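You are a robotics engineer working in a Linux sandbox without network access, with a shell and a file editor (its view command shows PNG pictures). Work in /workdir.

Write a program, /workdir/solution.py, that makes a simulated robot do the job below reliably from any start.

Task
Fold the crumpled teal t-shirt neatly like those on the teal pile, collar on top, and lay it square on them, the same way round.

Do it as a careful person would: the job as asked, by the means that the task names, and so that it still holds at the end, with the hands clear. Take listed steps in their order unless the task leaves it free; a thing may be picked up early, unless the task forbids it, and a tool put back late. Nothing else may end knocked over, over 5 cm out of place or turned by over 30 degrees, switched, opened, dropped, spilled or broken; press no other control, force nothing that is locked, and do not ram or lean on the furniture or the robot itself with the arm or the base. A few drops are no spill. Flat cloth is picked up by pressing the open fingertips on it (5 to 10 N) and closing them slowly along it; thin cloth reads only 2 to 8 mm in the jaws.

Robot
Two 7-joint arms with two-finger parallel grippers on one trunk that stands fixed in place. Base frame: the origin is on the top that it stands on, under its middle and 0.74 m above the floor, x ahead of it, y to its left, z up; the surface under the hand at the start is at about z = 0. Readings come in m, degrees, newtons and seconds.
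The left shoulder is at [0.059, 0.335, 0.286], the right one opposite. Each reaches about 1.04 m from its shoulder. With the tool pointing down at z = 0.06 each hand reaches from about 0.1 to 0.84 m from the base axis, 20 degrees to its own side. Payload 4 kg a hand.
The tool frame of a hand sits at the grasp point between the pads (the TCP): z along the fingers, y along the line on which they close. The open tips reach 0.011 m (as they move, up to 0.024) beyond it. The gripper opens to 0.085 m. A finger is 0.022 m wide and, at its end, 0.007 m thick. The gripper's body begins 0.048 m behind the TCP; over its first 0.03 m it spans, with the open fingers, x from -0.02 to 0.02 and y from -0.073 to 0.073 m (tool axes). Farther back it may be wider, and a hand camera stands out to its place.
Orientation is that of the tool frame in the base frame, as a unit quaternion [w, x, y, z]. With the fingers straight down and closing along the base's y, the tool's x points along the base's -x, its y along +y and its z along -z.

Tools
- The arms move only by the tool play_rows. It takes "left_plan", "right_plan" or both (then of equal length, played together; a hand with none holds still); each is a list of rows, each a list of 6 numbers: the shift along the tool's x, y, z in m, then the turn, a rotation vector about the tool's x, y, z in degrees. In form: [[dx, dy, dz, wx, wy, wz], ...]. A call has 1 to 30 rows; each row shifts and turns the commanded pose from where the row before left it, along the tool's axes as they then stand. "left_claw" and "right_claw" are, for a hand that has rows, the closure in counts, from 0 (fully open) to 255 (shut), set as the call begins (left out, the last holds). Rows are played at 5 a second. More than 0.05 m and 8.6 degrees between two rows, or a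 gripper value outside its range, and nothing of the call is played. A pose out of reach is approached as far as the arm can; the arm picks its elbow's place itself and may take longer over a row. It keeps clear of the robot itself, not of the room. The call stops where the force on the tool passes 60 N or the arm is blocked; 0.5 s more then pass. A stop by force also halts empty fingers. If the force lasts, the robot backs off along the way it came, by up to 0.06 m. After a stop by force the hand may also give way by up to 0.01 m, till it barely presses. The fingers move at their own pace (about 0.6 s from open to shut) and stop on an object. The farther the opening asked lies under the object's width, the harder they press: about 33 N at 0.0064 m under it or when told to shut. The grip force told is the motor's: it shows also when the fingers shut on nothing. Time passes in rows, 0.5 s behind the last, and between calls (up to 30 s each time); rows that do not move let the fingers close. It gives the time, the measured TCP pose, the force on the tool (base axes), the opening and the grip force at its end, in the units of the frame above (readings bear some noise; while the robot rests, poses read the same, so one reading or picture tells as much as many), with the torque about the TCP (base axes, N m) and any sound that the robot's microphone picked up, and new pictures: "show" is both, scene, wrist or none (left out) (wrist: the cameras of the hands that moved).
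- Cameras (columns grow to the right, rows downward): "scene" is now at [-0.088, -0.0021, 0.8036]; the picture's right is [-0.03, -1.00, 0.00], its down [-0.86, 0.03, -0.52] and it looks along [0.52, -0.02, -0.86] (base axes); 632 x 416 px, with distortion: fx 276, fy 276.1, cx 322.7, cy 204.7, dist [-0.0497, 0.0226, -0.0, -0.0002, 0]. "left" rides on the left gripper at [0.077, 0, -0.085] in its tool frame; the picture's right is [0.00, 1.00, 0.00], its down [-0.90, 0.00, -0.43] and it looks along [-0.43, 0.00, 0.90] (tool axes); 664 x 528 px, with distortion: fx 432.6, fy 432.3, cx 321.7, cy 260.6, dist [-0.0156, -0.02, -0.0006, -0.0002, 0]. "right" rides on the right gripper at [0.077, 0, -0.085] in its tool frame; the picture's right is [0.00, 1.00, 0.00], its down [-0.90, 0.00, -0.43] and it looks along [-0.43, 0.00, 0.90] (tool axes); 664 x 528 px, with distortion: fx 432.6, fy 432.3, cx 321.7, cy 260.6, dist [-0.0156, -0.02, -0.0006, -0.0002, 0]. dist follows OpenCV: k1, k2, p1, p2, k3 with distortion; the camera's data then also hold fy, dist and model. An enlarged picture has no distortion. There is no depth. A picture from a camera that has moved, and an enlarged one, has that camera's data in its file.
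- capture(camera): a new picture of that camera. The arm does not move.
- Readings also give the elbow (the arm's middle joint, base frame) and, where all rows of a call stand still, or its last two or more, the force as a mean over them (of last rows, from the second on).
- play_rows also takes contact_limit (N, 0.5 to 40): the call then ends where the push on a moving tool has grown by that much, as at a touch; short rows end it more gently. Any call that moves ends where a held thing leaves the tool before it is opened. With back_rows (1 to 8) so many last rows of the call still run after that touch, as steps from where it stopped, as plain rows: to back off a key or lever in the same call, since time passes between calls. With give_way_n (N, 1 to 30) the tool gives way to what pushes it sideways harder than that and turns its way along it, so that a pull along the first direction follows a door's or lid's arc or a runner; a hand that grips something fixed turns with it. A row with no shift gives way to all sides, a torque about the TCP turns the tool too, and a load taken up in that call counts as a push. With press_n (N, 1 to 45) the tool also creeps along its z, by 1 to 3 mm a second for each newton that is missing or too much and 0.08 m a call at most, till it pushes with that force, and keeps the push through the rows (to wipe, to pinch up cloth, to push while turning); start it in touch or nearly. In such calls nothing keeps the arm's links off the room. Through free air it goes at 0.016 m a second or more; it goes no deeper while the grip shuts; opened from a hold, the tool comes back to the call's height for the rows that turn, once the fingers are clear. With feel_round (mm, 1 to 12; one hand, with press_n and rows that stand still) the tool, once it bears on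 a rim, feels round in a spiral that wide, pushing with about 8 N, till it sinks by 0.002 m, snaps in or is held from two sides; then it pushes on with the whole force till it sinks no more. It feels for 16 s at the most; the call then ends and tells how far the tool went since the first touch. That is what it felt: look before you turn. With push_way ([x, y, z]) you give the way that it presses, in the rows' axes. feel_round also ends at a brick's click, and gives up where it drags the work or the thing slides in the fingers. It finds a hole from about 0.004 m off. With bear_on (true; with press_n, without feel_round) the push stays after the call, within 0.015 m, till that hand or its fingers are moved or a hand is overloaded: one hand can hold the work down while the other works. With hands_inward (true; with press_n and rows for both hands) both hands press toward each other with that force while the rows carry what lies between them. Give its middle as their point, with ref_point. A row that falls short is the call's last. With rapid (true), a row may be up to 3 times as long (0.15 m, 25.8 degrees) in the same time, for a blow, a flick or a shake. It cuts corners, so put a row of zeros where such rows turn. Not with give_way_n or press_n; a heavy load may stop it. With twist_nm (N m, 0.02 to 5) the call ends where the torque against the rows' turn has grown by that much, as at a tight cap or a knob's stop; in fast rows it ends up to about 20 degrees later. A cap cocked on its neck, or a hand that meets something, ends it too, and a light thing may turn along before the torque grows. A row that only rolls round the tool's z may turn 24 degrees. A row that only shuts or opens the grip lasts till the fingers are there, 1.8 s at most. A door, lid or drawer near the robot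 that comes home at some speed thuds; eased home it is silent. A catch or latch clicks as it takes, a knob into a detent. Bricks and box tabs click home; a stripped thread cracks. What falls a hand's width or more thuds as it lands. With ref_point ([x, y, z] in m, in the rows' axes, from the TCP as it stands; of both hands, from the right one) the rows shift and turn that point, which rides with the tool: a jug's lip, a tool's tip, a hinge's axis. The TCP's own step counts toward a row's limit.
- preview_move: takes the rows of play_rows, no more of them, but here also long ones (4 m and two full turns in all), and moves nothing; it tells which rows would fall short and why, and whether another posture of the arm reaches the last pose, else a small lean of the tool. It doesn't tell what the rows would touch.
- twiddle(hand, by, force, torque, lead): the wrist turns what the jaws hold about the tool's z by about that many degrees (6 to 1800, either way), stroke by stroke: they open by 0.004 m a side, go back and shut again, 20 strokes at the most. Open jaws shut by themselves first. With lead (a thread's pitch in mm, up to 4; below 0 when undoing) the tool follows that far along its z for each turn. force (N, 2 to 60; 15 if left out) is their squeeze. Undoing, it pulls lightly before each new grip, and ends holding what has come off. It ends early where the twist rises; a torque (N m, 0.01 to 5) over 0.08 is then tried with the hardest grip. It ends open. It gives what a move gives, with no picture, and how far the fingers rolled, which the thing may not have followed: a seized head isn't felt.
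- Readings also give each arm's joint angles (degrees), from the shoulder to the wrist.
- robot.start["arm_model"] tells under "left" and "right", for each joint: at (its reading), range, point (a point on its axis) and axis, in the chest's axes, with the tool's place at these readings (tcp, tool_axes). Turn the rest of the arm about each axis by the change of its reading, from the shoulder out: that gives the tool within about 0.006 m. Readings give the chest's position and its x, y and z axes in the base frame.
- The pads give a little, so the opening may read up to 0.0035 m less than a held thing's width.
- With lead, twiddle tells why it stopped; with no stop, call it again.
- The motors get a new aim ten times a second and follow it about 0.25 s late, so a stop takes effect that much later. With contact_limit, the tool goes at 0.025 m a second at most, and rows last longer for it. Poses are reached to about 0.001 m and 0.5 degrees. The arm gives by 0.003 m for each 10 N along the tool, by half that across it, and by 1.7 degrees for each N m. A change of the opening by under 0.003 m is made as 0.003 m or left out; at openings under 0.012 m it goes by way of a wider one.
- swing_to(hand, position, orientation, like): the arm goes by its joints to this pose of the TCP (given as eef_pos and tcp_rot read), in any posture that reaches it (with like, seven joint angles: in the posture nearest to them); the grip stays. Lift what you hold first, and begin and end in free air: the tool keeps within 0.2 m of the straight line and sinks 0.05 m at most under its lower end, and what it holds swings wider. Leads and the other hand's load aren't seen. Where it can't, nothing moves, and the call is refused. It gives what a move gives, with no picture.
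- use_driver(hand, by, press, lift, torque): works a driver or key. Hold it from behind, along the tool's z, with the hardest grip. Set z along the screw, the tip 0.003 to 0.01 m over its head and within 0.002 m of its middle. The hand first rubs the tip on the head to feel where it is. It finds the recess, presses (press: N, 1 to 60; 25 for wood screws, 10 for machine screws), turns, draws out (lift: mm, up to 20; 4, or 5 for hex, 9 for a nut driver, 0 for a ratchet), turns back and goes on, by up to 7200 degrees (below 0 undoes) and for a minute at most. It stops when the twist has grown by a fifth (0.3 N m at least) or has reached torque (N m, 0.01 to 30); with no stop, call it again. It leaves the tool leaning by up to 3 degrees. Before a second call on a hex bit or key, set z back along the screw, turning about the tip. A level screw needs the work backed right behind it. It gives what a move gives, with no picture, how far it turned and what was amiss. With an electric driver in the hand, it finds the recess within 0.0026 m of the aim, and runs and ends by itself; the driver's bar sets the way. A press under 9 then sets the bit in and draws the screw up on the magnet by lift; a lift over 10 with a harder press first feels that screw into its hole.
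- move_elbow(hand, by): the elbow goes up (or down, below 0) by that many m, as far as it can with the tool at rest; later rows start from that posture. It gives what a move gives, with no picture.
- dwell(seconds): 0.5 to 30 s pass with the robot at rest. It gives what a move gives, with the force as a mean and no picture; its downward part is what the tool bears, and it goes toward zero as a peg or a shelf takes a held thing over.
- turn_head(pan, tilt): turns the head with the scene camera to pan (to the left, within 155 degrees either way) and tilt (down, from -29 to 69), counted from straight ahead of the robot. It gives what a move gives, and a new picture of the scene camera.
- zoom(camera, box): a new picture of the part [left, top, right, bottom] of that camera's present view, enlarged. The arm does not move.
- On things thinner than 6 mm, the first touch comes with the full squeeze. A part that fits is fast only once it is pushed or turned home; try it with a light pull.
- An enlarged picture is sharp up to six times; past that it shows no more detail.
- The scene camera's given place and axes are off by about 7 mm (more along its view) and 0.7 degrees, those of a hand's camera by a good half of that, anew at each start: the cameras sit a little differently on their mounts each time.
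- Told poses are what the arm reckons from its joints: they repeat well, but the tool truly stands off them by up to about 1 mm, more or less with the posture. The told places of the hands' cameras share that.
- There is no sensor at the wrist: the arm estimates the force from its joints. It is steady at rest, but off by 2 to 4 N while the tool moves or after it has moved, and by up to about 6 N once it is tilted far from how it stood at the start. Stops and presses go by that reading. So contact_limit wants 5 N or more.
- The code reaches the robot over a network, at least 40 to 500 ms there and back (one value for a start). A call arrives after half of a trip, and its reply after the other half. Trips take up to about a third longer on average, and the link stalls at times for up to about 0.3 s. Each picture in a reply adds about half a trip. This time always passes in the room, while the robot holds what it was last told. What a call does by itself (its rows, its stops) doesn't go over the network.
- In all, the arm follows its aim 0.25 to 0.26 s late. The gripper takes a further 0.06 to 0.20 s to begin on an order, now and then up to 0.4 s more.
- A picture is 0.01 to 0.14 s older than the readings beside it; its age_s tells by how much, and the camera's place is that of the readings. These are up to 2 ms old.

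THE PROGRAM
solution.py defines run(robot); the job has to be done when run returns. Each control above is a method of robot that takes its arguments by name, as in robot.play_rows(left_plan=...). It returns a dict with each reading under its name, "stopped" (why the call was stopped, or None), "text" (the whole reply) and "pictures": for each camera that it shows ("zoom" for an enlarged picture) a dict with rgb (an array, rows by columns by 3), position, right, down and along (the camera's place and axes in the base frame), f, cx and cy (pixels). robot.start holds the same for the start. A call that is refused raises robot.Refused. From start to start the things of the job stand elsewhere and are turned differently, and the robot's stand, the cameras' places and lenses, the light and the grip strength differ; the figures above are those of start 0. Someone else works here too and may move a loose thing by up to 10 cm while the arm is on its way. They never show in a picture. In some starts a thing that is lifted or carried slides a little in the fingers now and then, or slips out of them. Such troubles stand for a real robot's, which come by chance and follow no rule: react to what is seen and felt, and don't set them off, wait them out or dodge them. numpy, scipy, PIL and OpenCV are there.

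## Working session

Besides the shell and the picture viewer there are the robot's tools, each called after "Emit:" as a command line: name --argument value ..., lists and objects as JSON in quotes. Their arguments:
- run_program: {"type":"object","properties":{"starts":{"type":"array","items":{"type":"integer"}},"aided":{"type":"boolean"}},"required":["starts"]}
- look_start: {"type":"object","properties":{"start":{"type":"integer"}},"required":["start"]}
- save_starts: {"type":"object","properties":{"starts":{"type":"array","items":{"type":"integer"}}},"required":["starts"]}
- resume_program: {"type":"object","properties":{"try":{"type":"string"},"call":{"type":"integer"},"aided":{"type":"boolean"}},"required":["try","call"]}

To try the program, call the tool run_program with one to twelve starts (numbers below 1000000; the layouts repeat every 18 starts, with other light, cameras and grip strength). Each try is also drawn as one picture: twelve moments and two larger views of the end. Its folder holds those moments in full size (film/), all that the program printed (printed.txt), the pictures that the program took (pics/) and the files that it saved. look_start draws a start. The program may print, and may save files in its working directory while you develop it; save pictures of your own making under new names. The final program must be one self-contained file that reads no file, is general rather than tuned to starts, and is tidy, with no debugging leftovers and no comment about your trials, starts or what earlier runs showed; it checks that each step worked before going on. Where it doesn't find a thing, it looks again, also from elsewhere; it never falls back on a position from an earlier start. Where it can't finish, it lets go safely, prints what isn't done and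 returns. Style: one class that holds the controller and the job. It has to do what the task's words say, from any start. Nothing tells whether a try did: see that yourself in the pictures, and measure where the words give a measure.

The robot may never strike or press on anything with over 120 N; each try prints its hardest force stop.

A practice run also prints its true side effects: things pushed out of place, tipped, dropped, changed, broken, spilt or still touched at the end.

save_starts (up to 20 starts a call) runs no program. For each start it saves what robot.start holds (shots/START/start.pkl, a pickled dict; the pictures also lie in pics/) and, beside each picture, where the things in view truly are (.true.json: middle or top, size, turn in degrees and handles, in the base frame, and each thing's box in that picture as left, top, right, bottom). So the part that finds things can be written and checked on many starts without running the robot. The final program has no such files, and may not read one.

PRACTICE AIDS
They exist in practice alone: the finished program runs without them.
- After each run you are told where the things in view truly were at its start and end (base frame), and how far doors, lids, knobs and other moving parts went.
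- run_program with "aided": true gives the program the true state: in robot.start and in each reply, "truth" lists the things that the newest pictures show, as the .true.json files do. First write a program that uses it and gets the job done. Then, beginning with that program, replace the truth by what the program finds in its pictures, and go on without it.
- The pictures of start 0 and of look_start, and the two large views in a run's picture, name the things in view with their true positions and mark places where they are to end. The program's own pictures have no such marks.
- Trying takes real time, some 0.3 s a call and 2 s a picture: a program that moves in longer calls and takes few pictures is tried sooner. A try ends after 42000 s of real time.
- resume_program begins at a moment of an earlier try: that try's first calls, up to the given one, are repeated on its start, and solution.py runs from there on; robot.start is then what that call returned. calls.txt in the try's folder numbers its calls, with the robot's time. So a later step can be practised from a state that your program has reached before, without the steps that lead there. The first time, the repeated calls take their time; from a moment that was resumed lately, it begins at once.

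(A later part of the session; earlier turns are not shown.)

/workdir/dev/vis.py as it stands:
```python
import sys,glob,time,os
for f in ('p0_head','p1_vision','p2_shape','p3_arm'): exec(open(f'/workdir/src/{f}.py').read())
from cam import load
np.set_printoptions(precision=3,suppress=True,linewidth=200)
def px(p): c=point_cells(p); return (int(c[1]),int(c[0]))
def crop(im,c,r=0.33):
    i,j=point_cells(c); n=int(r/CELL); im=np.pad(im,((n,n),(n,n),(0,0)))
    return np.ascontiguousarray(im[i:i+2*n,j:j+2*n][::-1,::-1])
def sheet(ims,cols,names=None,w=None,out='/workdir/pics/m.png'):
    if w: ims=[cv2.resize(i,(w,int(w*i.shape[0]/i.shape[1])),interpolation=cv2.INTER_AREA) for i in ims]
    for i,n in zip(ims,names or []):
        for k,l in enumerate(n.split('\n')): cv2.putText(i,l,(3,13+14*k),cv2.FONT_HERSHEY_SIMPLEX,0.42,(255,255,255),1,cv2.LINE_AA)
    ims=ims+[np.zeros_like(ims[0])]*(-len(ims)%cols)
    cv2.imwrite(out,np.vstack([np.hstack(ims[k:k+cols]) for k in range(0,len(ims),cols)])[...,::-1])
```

```bash
cd /workdir/dev; cat mock2.py state.py; python3 chk.py 009 378 404 417 380 419 420
```

```text
import numpy as np, pickle, cv2, sys, os, time
from scipy.spatial.transform import Rotation as Rot
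from mock import Mock
PILES={0:(.332,.443,91),1:(.332,.343,91),2:(.232,.543,91),3:(.282,.293,91),4:(.168,-.643,-89),5:(.332,.243,91),6:(.282,.543,91),7:(.282,.393,91),8:(.282,.393,91),9:(.332,.343,91),10:(.282,.393,91),11:(.332,.443,91),12:(.282,.443,91),13:(.548,.361,46),14:(.282,.393,91),15:(.332,.143,91),16:(.282,.393,91),17:(.168,-.543,-89)}
HEAPS=[(.361,.02),(.345,-.022),(.241,.077),(.266,-.137),(.225,-.24),(.341,-.166),(.295,.105),(.246,.003),(.29,-.053),(.305,-.02),(.236,.018),(.383,.029),(.22,.022),(.182,.077),(.296,-.034),(.306,-.278),(.305,-.042),(.154,-.154)]
def hd(a): return np.array([np.cos(np.radians(a)),np.sin(np.radians(a))])
def fr(P,o,a): P=np.array(P,float); return o+P[...,:1]*hd(a)+P[...,1:]*hd(a+90)
def mir(P): return np.vstack([P,(np.array(P)*[1,-1])[::-1]])
SH=dict(heap=[(-.085,.105),(-.09,-.03),(-.03,-.085),(0,-.125),(.05,-.085),(.105,-.05),(.09,.02),(.07,.08),(-.02,.09)],
 line=[(-.01,.02),(.40,.13),(.47,.07),(.42,-.01),(.46,-.06),(.42,-.11),(-.01,-.02)],
 diag=[(-.03,.24),(.115,.06),(.145,.095),(.24,.06),(.215,-.04),(.16,-.145),(.01,-.22),(-.06,-.21)],
 sleeves=mir([(-.05,.0),(0,.24),(.04,.155),(.28,.155)]),
 flat=mir([(-.014,0.),(-.014,.155),(.236,.155),(.225,.19),(.30,.2),(.345,.19),(.375,.137),(.414,.052),(.399,.025),(.394,0)]),
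 shrugged=mir([(-.014,0.),(-.014,.155),(.236,.155),(.235,.175),(.325,.175),(.385,.098),(.414,.052),(.399,.025),(.394,0)]),
 out=mir([(-.014,0.),(-.014,.155),(.236,.155),(.22,.19),(.30,.238),(.375,.137),(.414,.052),(.399,.025),(.394,0)]))
PK=mir([(0,0),(0,.094),(.205,.094),(.228,.052),(.213,.025),(.21,0)])
class World(Mock):
    def __init__(s,ns,start,seed=0):
        Mock.__init__(s,ns,start,None); s.script=s; s.rng=np.random.default_rng(seed*100+start)
        px,py,yaw=PILES[start]; s.ta=yaw-91; s.tc=fr([-.135,-.29],np.array([px,py]),s.ta)
        s.walls=[(fr([-.375,0],s.tc,s.ta),hd(s.ta)),(fr([0,-.92],s.tc,s.ta),hd(s.ta+90))]; s.down=True
        s.pa=yaw+90; s.po=np.array([px,py])-.114*hd(s.pa)
        s.state='heap'; s.polys=[fr(SH['heap'],np.array(HEAPS[start]),s.rng.uniform(-60,60))]; s.marks=[]
        n=cv2.GaussianBlur(s.rng.normal(size=(1000,1000)).astype(np.float32),(0,0),2); s.tex=1+0.06*n/n.std()
        s.err={c:np.r_[s.rng.normal(size=3)*.004,s.rng.normal(size=3)*.006] for c in('scene','left','right')}
        s.pan=0; s.held={}; s.trace=[]; s.face=None; s.events=[]; s.onpile=None
    def cam(s,c):
        if c=='scene':
            d=dict(s.start['pictures']['scene']); Rz=Rot.from_euler('z',s.pan,degrees=True).as_matrix()
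            d.update(position=np.array([-.0916,0,.8]),right=Rz@[0,-1,0],down=Rz@[-.882,0,-.4713],along=Rz@[.4713,0,-.882]); shp=(416,632)
        else:
            d=dict(s.start['pictures'][c]); p,R=s.P[c]
            d.update(position=p+R@[.077,0,-.085],right=R@[0,1,0],down=R@[-.9022,0,-.4314],along=R@[-.4314,0,.9022]); shp=(528,664)
        d['dist']=np.zeros(5); d['fy']=d['f']; return d,shp
    def picture(s,m,c):
        name='scene' if c=='zoom' else c; d,shp=s.cam(name)
        if c=='zoom':
            l,t,r,b=s.box; assert r>l and b>t; k=min(632/(r-l),415/(b-t)); d.update(f=d['f']*k,fy=d['f']*k,cx=316-((l+r)/2-d['cx'])*k,cy=207-((t+b)/2-d['cy'])*k)
        T=s.ns['remounted'](d,s.err[name]); v,u=np.mgrid[:shp[0],:shp[1]]
        ray=((u-d['cx'])/d['f'])[...,None]*T['right']+((v-d['cy'])/d['f'])[...,None]*T['down']+T['along']
        P=(T['position']-ray*T['position'][2]/np.minimum(ray[...,2:],-1e-3))[...,:2]-s.tc
        a,b=P@hd(s.ta),P@hd(s.ta+90); on=(abs(a)<.375)&(abs(b)<.75)
        t=cv2.remap(s.tex,(500+a/.0016).astype(np.float32),(500+b/.0016).astype(np.float32),cv2.INTER_LINEAR)
        im=np.where(on[...,None],t[...,None]*[200,168,118],[140,85,62]).clip(1,255).astype(np.uint8)
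        F=(T['position']-ray*(T['position'][2]+.74)/np.minimum(ray[...,2:],-1e-3))[...,:2]
        for o,n_ in s.walls: im[~on&((F-o)@n_<0)]=(125,135,95)
        def poly(P,z,col):
            P=np.asarray(P); q=s.ns['project'](T,P if P.shape[1]==3 else np.c_[P,np.full(len(P),z)])
            if q.min()>-5000: cv2.fillPoly(im,[np.rint(q*8).astype(np.int32)],col,cv2.LINE_AA,3)
        ring=0.015*np.array([hd(a) for a in range(0,360,30)])
        def cherries(o,a,z):
            for b in(.017,-.017): poly(fr([.06,b],o,a)+ring,z,(215,75,65))
        poly(fr(PK,s.po,s.pa),.01,(50,110,110)); poly(fr(PK,s.po,s.pa),.034,(60,125,125)); cherries(s.po,s.pa,.042)
        for P in s.polys: poly(P,{'packet':.015,'strip':.008}.get(s.state,.004),(60,125,125))
        if s.onpile: poly(fr(PK,*s.onpile),.055,(60,125,125)); cherries(*s.onpile,.065)
        if s.state=='hang' and s.face:
            Q=s.poses(); m=(Q['left'][:3]+Q['right'][:3])/2
            poly(m+[[0,.1,-.02],[0,-.1,-.02],[0,-.1,-.3],[0,.1,-.3]],0,(60,125,125)); poly(m+[0,0,-.2]+np.c_[0*ring[:,0],ring*[2,1]],0,(215,75,65))
        if s.state=='flat' and not s.down: cherries(s.polys[0].mean(0),0,.004)
        poly([(-.1,.03),(.06,.03),(.06,-.03),(-.1,-.03)],.115,(30,30,32))
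        d['rgb']=im; return d
    def zoom(s,camera,box): s.box=box; return s.reply(['zoom'])
    def turn_head(s,pan,tilt): s.pan=pan; return Mock.turn_head(s,pan,tilt)
    def poses(s):
        Q=Mock.poses(s)
        if getattr(s,'held',None): s.trace.append(Q)
        return Q
    def play_rows(s,**k):
        Q=s.poses(); gone=[]
        for h in('left','right'):
            c=k.get(h+'_claw')
            if c==255 and h not in s.held:
                s.held[h]=Q[h].copy()
                d=max(cv2.pointPolygonTest((P*1000).astype(np.float32),tuple(Q[h][:2]*1000),True) for P in s.polys) if s.polys else 0
                if d<3 or d>30: print('   pinch depth',h,round(d),s.state)
            elif c is not None and c<255 and h in s.held: gone.append(h)
        if gone: s.release(gone,Q)
        r=Mock.play_rows(s,**k); Q=s.poses()
        if s.held and min(Q[h][2] for h in s.held)>.3 and s.state not in('hang','packet'):
            s.before=s.state; s.face=s.rng.random()<.5
            if len(s.held)==2 and s.state in('sleeves','flat','out') and s.rng.random()<.8:
                a,b=s.held['left'][:2],s.held['right'][:2]; s.face=(((a+b)/2-s.polys[0].mean(0))@s.ns['left_of'](a-b)>0)==s.down
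            s.state='hang'; s.polys=[]
        if len(s.held)==1 and not gone and s.state!='line' and s.state!='packet':
            h,=s.held
            if Q[h][2]<.04 and max(q[h][2] for q in s.trace)>.35:
                s.state='line'; s.polys=[fr(SH['line'],Q[h][:2],s.drag([h])+s.rng.normal()*4)]; s.events.append(('line',h,Q[h].round(2).tolist(),round(s.drag([h]))))
        return r
    def drag(s,hs):
        M=np.array([np.mean([q[h][:3] for h in hs],0) for q in s.trace]); k=np.flatnonzero(M[:,2]>.2)[-1]; v=M[k]-M[-1]
        return np.degrees(np.arctan2(v[1],v[0]))
    def release(s,hs,Q):
        was=dict(s.held)
        for h in hs: del s.held[h]
        if s.state=='hang':
            o=np.mean([Q[h][:2] for h in hs],0); a=s.drag(hs)
            s.state={'line':'diag','diag':'sleeves'}.get(s.before,'flat' if max(q['left'][2] for q in s.trace)>.44 else 'sleeves'); P=np.array(SH[s.state])*[1,s.rng.choice([1,-1])]
            s.at=(o+s.rng.normal(size=2)*.006,a+s.rng.normal()*2.5); s.polys=[fr(P,*s.at)]; s.events.append((s.state,o.round(2).tolist(),round(a)))
            s.down=((Q['left'][:2]-Q['right'][:2])@hd(a+90)>0)==s.face
            if not s.down: s.events.append('UP')
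        elif s.state=='packet':
            br=lambda W:s.ns['bearing'](W['left'][:2]-W['right'][:2]); s.polys=[]; a=s.fa+180+br(Q)-br(was); s.onpile=((Q['left'][:2]+Q['right'][:2])/2-.023*hd(a),a); s.state='done'
            M=np.array([np.linspace(q['left'][:3],q['right'][:3],5)*1.0 for q in s.trace]); M=M[M[:,0,2]>.2]; M=M[:,2:3]+(M-M[:,2:3])*1.33; B=s.ns['TRUNK_BALLS']; B=B[B[:,2]<.33]
            cl=(np.linalg.norm(M[...,None,:2]-B[:,:2],axis=-1)-B[:,3]).min()
            s.events.append(('put',(s.onpile[0]-s.po).round(3).tolist(),round((a-s.pa+180)%360-180),'cloth',round(float(cl),3),*[(was[h][3:].round().astype(int).tolist(),Q[h][3:].round().astype(int).tolist()) for h in hs]))
        elif s.state in('flat','shrugged') and min((was[h][:2]-s.at[0])@hd(s.at[1]) for h in hs)>.2:
            s.state={'flat':'shrugged','shrugged':'out'}[s.state]; s.polys=[fr(SH[s.state],*s.at)]; s.events.append(s.state)
        elif s.state in('flat','out','half','strip'):
            A=np.mean([was[h][:2] for h in hs],0); B=np.mean([Q[h][:2] for h in hs],0); m=(A+B)/2; n=(A-B)/np.linalg.norm(A-B); m=m-0.0135*n; out=[]
            for P in s.polys:
                for sg in(-1,1):
                    d=sg*(P-m)@n; R=[]
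                    for i in range(len(P)):
                        j=(i+1)%len(P)
                        if d[i]>=0: R.append(P[i])
                        if d[i]*d[j]<0: R.append(P[i]+(P[j]-P[i])*d[i]/(d[i]-d[j]))
                    if len(R)>2: R=np.array(R); out.append(R if sg<0 else R-2*((R-m)@n)[:,None]*n)
            s.polys=out; s.state={'flat':'half','out':'half','half':'strip','strip':'packet'}[s.state]; s.fa=np.degrees(np.arctan2(-n[1],-n[0]))
            s.events.append((s.state,*[(h[0],was[h][3:].round().tolist(),Q[h][3:].round().tolist()) for h in hs]))
        if not s.held: s.trace=[]
if __name__=='__main__':
    for st in map(int,sys.argv[2:]):
        d=f'/tmp/m_start{st+18*int(sys.argv[1])}'; os.makedirs(d,exist_ok=True); os.chdir(d); open('log.txt','w')
        ns={}; exec(compile(open('/workdir/solution.py').read(),'/workdir/solution.py','exec'),ns); m=World(ns,st,int(sys.argv[1])); t=time.time(); print('== layout',st)
        ns['run'](m); print('  end',m.state,f't={m.t:.0f} calls={m.calls} cpu={time.time()-t:.0f} wall={m.minwall:.3f} gap={m.mingap:.3f} swings={m.swings}',*m.events,sep=' ')
"""get(layout) -> (ns, folder) surveyed on the mock (cached), without places"""
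import pickle,os,sys,numpy as np
from mock2 import World,PILES
def get(l,ns=None):
    os.makedirs('/tmp/s_start0',exist_ok=True); os.chdir('/tmp/s_start0')
    if ns is None: ns={}; exec(compile(open('/workdir/solution.py').read(),'/workdir/solution.py','exec'),ns); ns['log']=lambda *a:ns['LOG'] and print(*a); ns['LOG']=False
    m=World(ns,l,0); s=ns['ShirtFolder'](ns['Spy'](m)); f=f'/tmp/state{l}.pkl'
    if not os.path.exists(f):
        s.plan_places=lambda:None; s.places={}; s.survey(); del s.plan_places
        d={k:v for k,v in vars(s).items() if k!='robot'}; d['space']=d['space'].astype(np.float32); pickle.dump(d,open(f,'wb'))
    vars(s).update(pickle.load(open(f,'rb'))); return ns,s
if __name__=='__main__':
    for l in map(int,sys.argv[1:]): get(l)
378 put_on_pile ext [-0.111 -0.091] [0.11  0.091] beyond 0.0 printed 0.00128 mark [-0. -0.]
378 check_pile ext [-0.114 -0.1  ] [0.121 0.106] beyond 0.015 printed 0.00115 mark [-0.015 -0.021]
404 put_on_pile ext [-0.11  -0.091] [0.111 0.091] beyond 0.001 printed 0.00135 mark [ 0.    -0.001]
404 check_pile ext [-0.112 -0.101] [0.123 0.113] beyond 0.022 printed 0.0012 mark [-0.021 -0.014]
417 put_on_pile ext [-0.112 -0.1  ] [0.112 0.086] beyond 0.009 printed 0.00109 mark [0.001 0.006]
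417 check_pile ext [-0.114 -0.101] [0.119 0.112] beyond 0.02 printed 0.00059 mark [-0.006 -0.004]
380 put_on_pile ext [-0.111 -0.091] [0.11  0.091] beyond 0.0 printed 0.00121 mark [ 0. -0.]
380 check_pile ext [-0.114 -0.115] [0.129 0.101] beyond 0.024 printed 0.00107 mark [-0.024  0.007]
419 put_on_pile ext [-0.111 -0.092] [0.11  0.089] beyond 0.001 printed 0.00135 mark [0.001 0.002]
419 check_pile ext [-0.105 -0.12 ] [0.128 0.11 ] beyond 0.029 printed 0.00121 mark [-0.032  0.014]
420 put_on_pile ext [-0.111 -0.091] [0.111 0.092] beyond 0.001 printed 0.00112 mark [-0.    -0.001]
420 check_pile ext [-0.114 -0.11 ] [0.128 0.1  ] beyond 0.018 printed 0.00081 mark [-0.03   0.013]
```

View /workdir/pics/m.png

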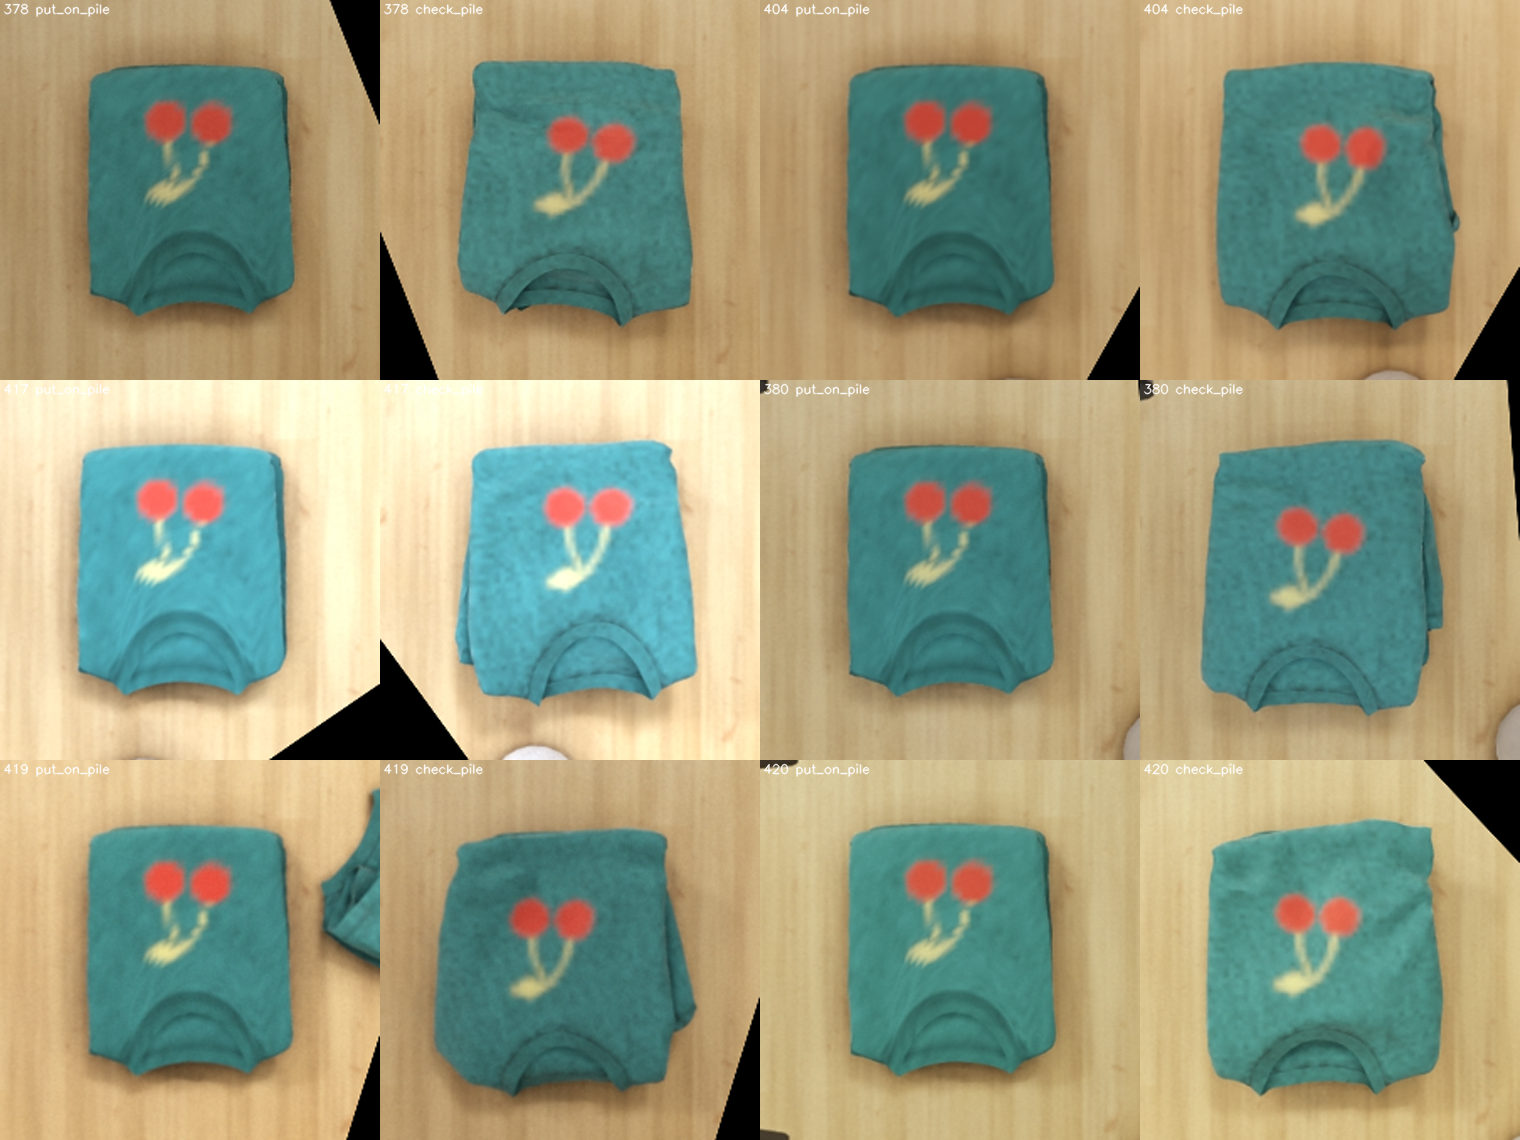

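```bash
cd /workdir/runs; for s in 378 404 417 380 419 420; do echo == $s; grep -h 'END' 009_start$s/log.txt | cut -c1-900; done; cat 009_start378/printed.txt | tail; grep -h FRAME 009_start{378,404,417,380,419,420}/log.txt | cut -c1-200
```

```text
== 378
   END True {'name': 'teal t-shirt', 'centre': [0.343, 0.436, 0.057], 'corners': [[0.441, 0.518, 0.069], [0.246, 0.535, 0.051], [0.232, 0.335, 0.047], [0.439, 0.353, 0.059]], 'top_z': 0.076, 'own_corners': [[0.259, 0.404, 0.047], [0.274, 0.523, 0.057], [0.325, 0.408, 0.066], [0.274, 0.45, 0.055]], 'lies_open': 0.28, 'neck': [0.23, 0.446, 0.044]}
== 404
== 417
   END True {'name': 'teal t-shirt', 'centre': [0.286, 0.293, 0.055], 'corners': [[0.377, 0.38, 0.053], [0.175, 0.371, 0.065], [0.19, 0.19, 0.063], [0.385, 0.208, 0.062]], 'top_z': 0.075, 'own_corners': [[0.185, 0.235, 0.046], [0.193, 0.361, 0.045], [0.252, 0.357, 0.051], [0.268, 0.273, 0.052]], 'lies_open': 0.29, 'neck': [0.174, 0.277, 0.043]}
== 380
== 419
== 420
The shirt lies folded on the pile.
survey out tip cuff hem shrug sleeves side side hem pile pile 385.9
   FRAME o=[0.216 0.215] a=-62.9 L=0.416 W=0.314 neck=0.014 res=2.3 left=[157. 157. 160. 204. 152.] right=[154. 157. 159. 189. 141.] out=[48, 37] drop=[19. 16.]
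   FRAME o=[0.218 0.206] a=-60.0 L=0.418 W=0.300 neck=0.002 res=13.6 left=[157. 149. 123. 145.  61.] right=[154. 149. 135. 165.  97.] out=[25, 19] drop=[52. 47.]
   FRAME o=[0.218 0.207] a=-63.2 L=0.418 W=0.315 neck=0.012 res=2.1 left=[158. 158. 162. 245. 158.] right=[155. 158. 162. 209. 162.] out=[86, 48] drop=[15. 15.]
   FRAME o=[0.206 0.213] a=-64.7 L=0.430 W=0.267 neck=0.044 res=2.5 left=[131. 134. 131. 135. 134.] right=[131. 134. 134. 181. 153.] out=[3, 55] drop=[19. 15.]
   FRAME o=[0.236 0.232] a=-63.3 L=0.431 W=0.178 neck=-0.002 res=2.2 left=[85. 90. 86. 90. 91.] right=[86. 90. 91. 89. 94.] out=[3, 4] drop=[17. 16.]
   FRAME o=[0.329 0.049] a=-65.0 L=0.214 W=0.189 neck=-0.002 res=3.0 left=[ 94.  94.  96.  94. 102.] right=[93. 94. 95. 98. 96.] out=[9, 3] drop=[21. 15.]
   FRAME o=[ 0.115 -0.05 ] a=-33.5 L=0.430 W=0.312 neck=0.008 res=4.5 left=[157. 156. 157. 190. 171.] right=[157. 156. 156. 176. 157.] out=[42, 22] drop=[24. 14.]
   FRAME o=[0.373 0.112] a=-106.7 L=0.402 W=0.320 neck=-0.002 res=2.9 left=[162. 160. 162. 198. 117.] right=[159. 160. 159. 180. 120.] out=[38, 22] drop=[16. 16.]
   FRAME o=[0.371 0.113] a=-108.5 L=0.413 W=0.314 neck=0.012 res=2.8 left=[158. 157. 151. 216. 134.] right=[161. 157. 155. 192. 108.] out=[66, 36] drop=[21. 17.]
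   FRAME o=[0.361 0.118] a=-109.9 L=0.415 W=0.267 neck=0.032 res=3.3 left=[130. 135. 137. 137. 135.] right=[135. 133. 135. 176. 108.] out=[1, 42] drop=[22. 17.]
   FRAME o=[0.398 0.118] a=-108.5 L=0.426 W=0.175 neck=-0.008 res=3.0 left=[82. 89. 93. 96. 96.] right=[83. 88. 90. 90. 93.] out=[3, 6] drop=[23. 15.]
   FRAME o=[ 0.334 -0.071] a=-107.8 L=0.222 W=0.187 neck=-0.006 res=4.0 left=[97. 93. 94. 93. 93.] right=[94. 93. 93. 95. 94.] out=[4, 2] drop=[27. 14.]
   FRAME o=[0.369 0.12 ] a=-104.5 L=0.414 W=0.316 neck=0.012 res=7.1 left=[158. 158. 157. 215. 137.] right=[161. 158. 160. 222. 122.] out=[60, 63] drop=[18. 19.]
   FRAME o=[0.366 0.126] a=-107.0 L=0.416 W=0.319 neck=0.008 res=5.4 left=[164. 160. 161. 195. 156.] right=[158. 160. 161. 191. 141.] out=[39, 39] drop=[18. 20.]
   FRAME o=[0.355 0.141] a=-108.5 L=0.425 W=0.257 neck=0.036 res=5.4 left=[126. 128. 128. 131. 134.] right=[127. 129. 132. 169. 135.] out=[6, 44] drop=[17. 20.]
   FRAME o=[0.38  0.136] a=-107.3 L=0.430 W=0.184 neck=-0.004 res=5.2 left=[90. 92. 91. 93. 95.] right=[89. 92. 89. 86. 89.] out=[3, 4] drop=[15. 27.]
   FRAME o=[ 0.321 -0.059] a=-107.2 L=0.214 W=0.185 neck=0.000 res=4.4 left=[92. 92. 93. 93. 99.] right=[92. 91. 93. 94. 94.] out=[6, 1] drop=[8. 1.]
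   FRAME o=[ 0.158 -0.225] a=56.3 L=0.420 W=0.312 neck=-0.002 res=5.5 left=[157. 156. 155. 195. 137.] right=[162. 155. 158. 188. 146.] out=[43, 45] drop=[25. 15.]
   FRAME o=[ 0.163 -0.223] a=55.6 L=0.426 W=0.310 neck=0.006 res=9.9 left=[158. 154. 129. 164.  94.] right=[159. 154. 135. 149.  70.] out=[20, 16] drop=[55. 59.]
   FRAME o=[ 0.167 -0.219] a=56.1 L=0.424 W=0.317 neck=0.000 res=4.4 left=[158. 158. 161. 228. 158.] right=[159. 159. 164. 200. 153.] out=[70, 51] drop=[25. 13.]
   FRAME o=[ 0.182 -0.233] a=54.3 L=0.429 W=0.249 neck=0.038 res=4.7 left=[122. 125. 126. 124. 125.] right=[127. 124. 127. 174. 121.] out=[1, 50] drop=[29. 14.]
   FRAME o=[ 0.165 -0.226] a=54.2 L=0.429 W=0.182 neck=0.002 res=4.1 left=[90. 91. 92. 91. 92.] right=[87. 91. 90. 90. 98.] out=[1, 11] drop=[23. 14.]
   FRAME o=[ 0.293 -0.065] a=58.5 L=0.215 W=0.194 neck=0.006 res=3.0 left=[98. 96. 97. 97. 95.] right=[96. 97. 97. 94. 96.] out=[1, 1] drop=[20. 15.]
   FRAME o=[ 0.232 -0.26 ] a=60.0 L=0.419 W=0.313 neck=-0.004 res=3.3 left=[161. 156. 156. 209. 148.] right=[158. 156. 157. 198. 159.] out=[53, 46] drop=[20. 16.]
   FRAME o=[ 0.249 -0.279] a=58.2 L=0.424 W=0.236 neck=0.032 res=3.2 left=[117. 119. 121. 118. 120.] right=[120. 118. 118. 161. 129.] out=[1, 48] drop=[21. 17.]
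   FRAME o=[ 0.233 -0.282] a=61.1 L=0.432 W=0.183 neck=0.006 res=2.9 left=[92. 92. 93. 93. 94.] right=[84. 92. 93. 92. 96.] out=[2, 4] drop=[19. 17.]
   FRAME o=[ 0.34  -0.106] a=64.7 L=0.218 W=0.192 neck=0.000 res=4.0 left=[100.  98.  96.  95.  91.] right=[99. 98. 95. 92. 93.] out=[4, 4] drop=[12. 26.]
   FRAME o=[ 0.198 -0.228] a=57.7 L=0.424 W=0.312 neck=0.006 res=3.1 left=[156. 156. 156. 187. 141.] right=[158. 156. 157. 200. 135.] out=[37, 44] drop=[22. 16.]
   FRAME o=[ 0.211 -0.247] a=56.8 L=0.431 W=0.249 neck=0.042 res=3.0 left=[125. 125. 126. 127. 129.] right=[123. 125. 125. 175. 117.] out=[3, 51] drop=[24. 16.]
   FRAME o=[ 0.192 -0.24 ] a=57.1 L=0.433 W=0.193 neck=0.018 res=2.8 left=[ 97.  97. 100. 102. 104.] right=[91. 97. 98. 99. 96.] out=[5, 2] drop=[22. 16.]
   FRAME o=[ 0.304 -0.073] a=60.5 L=0.218 W=0.209 neck=0.018 res=2.7 left=[104. 104. 104. 105. 104.] right=[105. 105. 104. 106. 104.] out=[1, 2] drop=[19. 16.]
```

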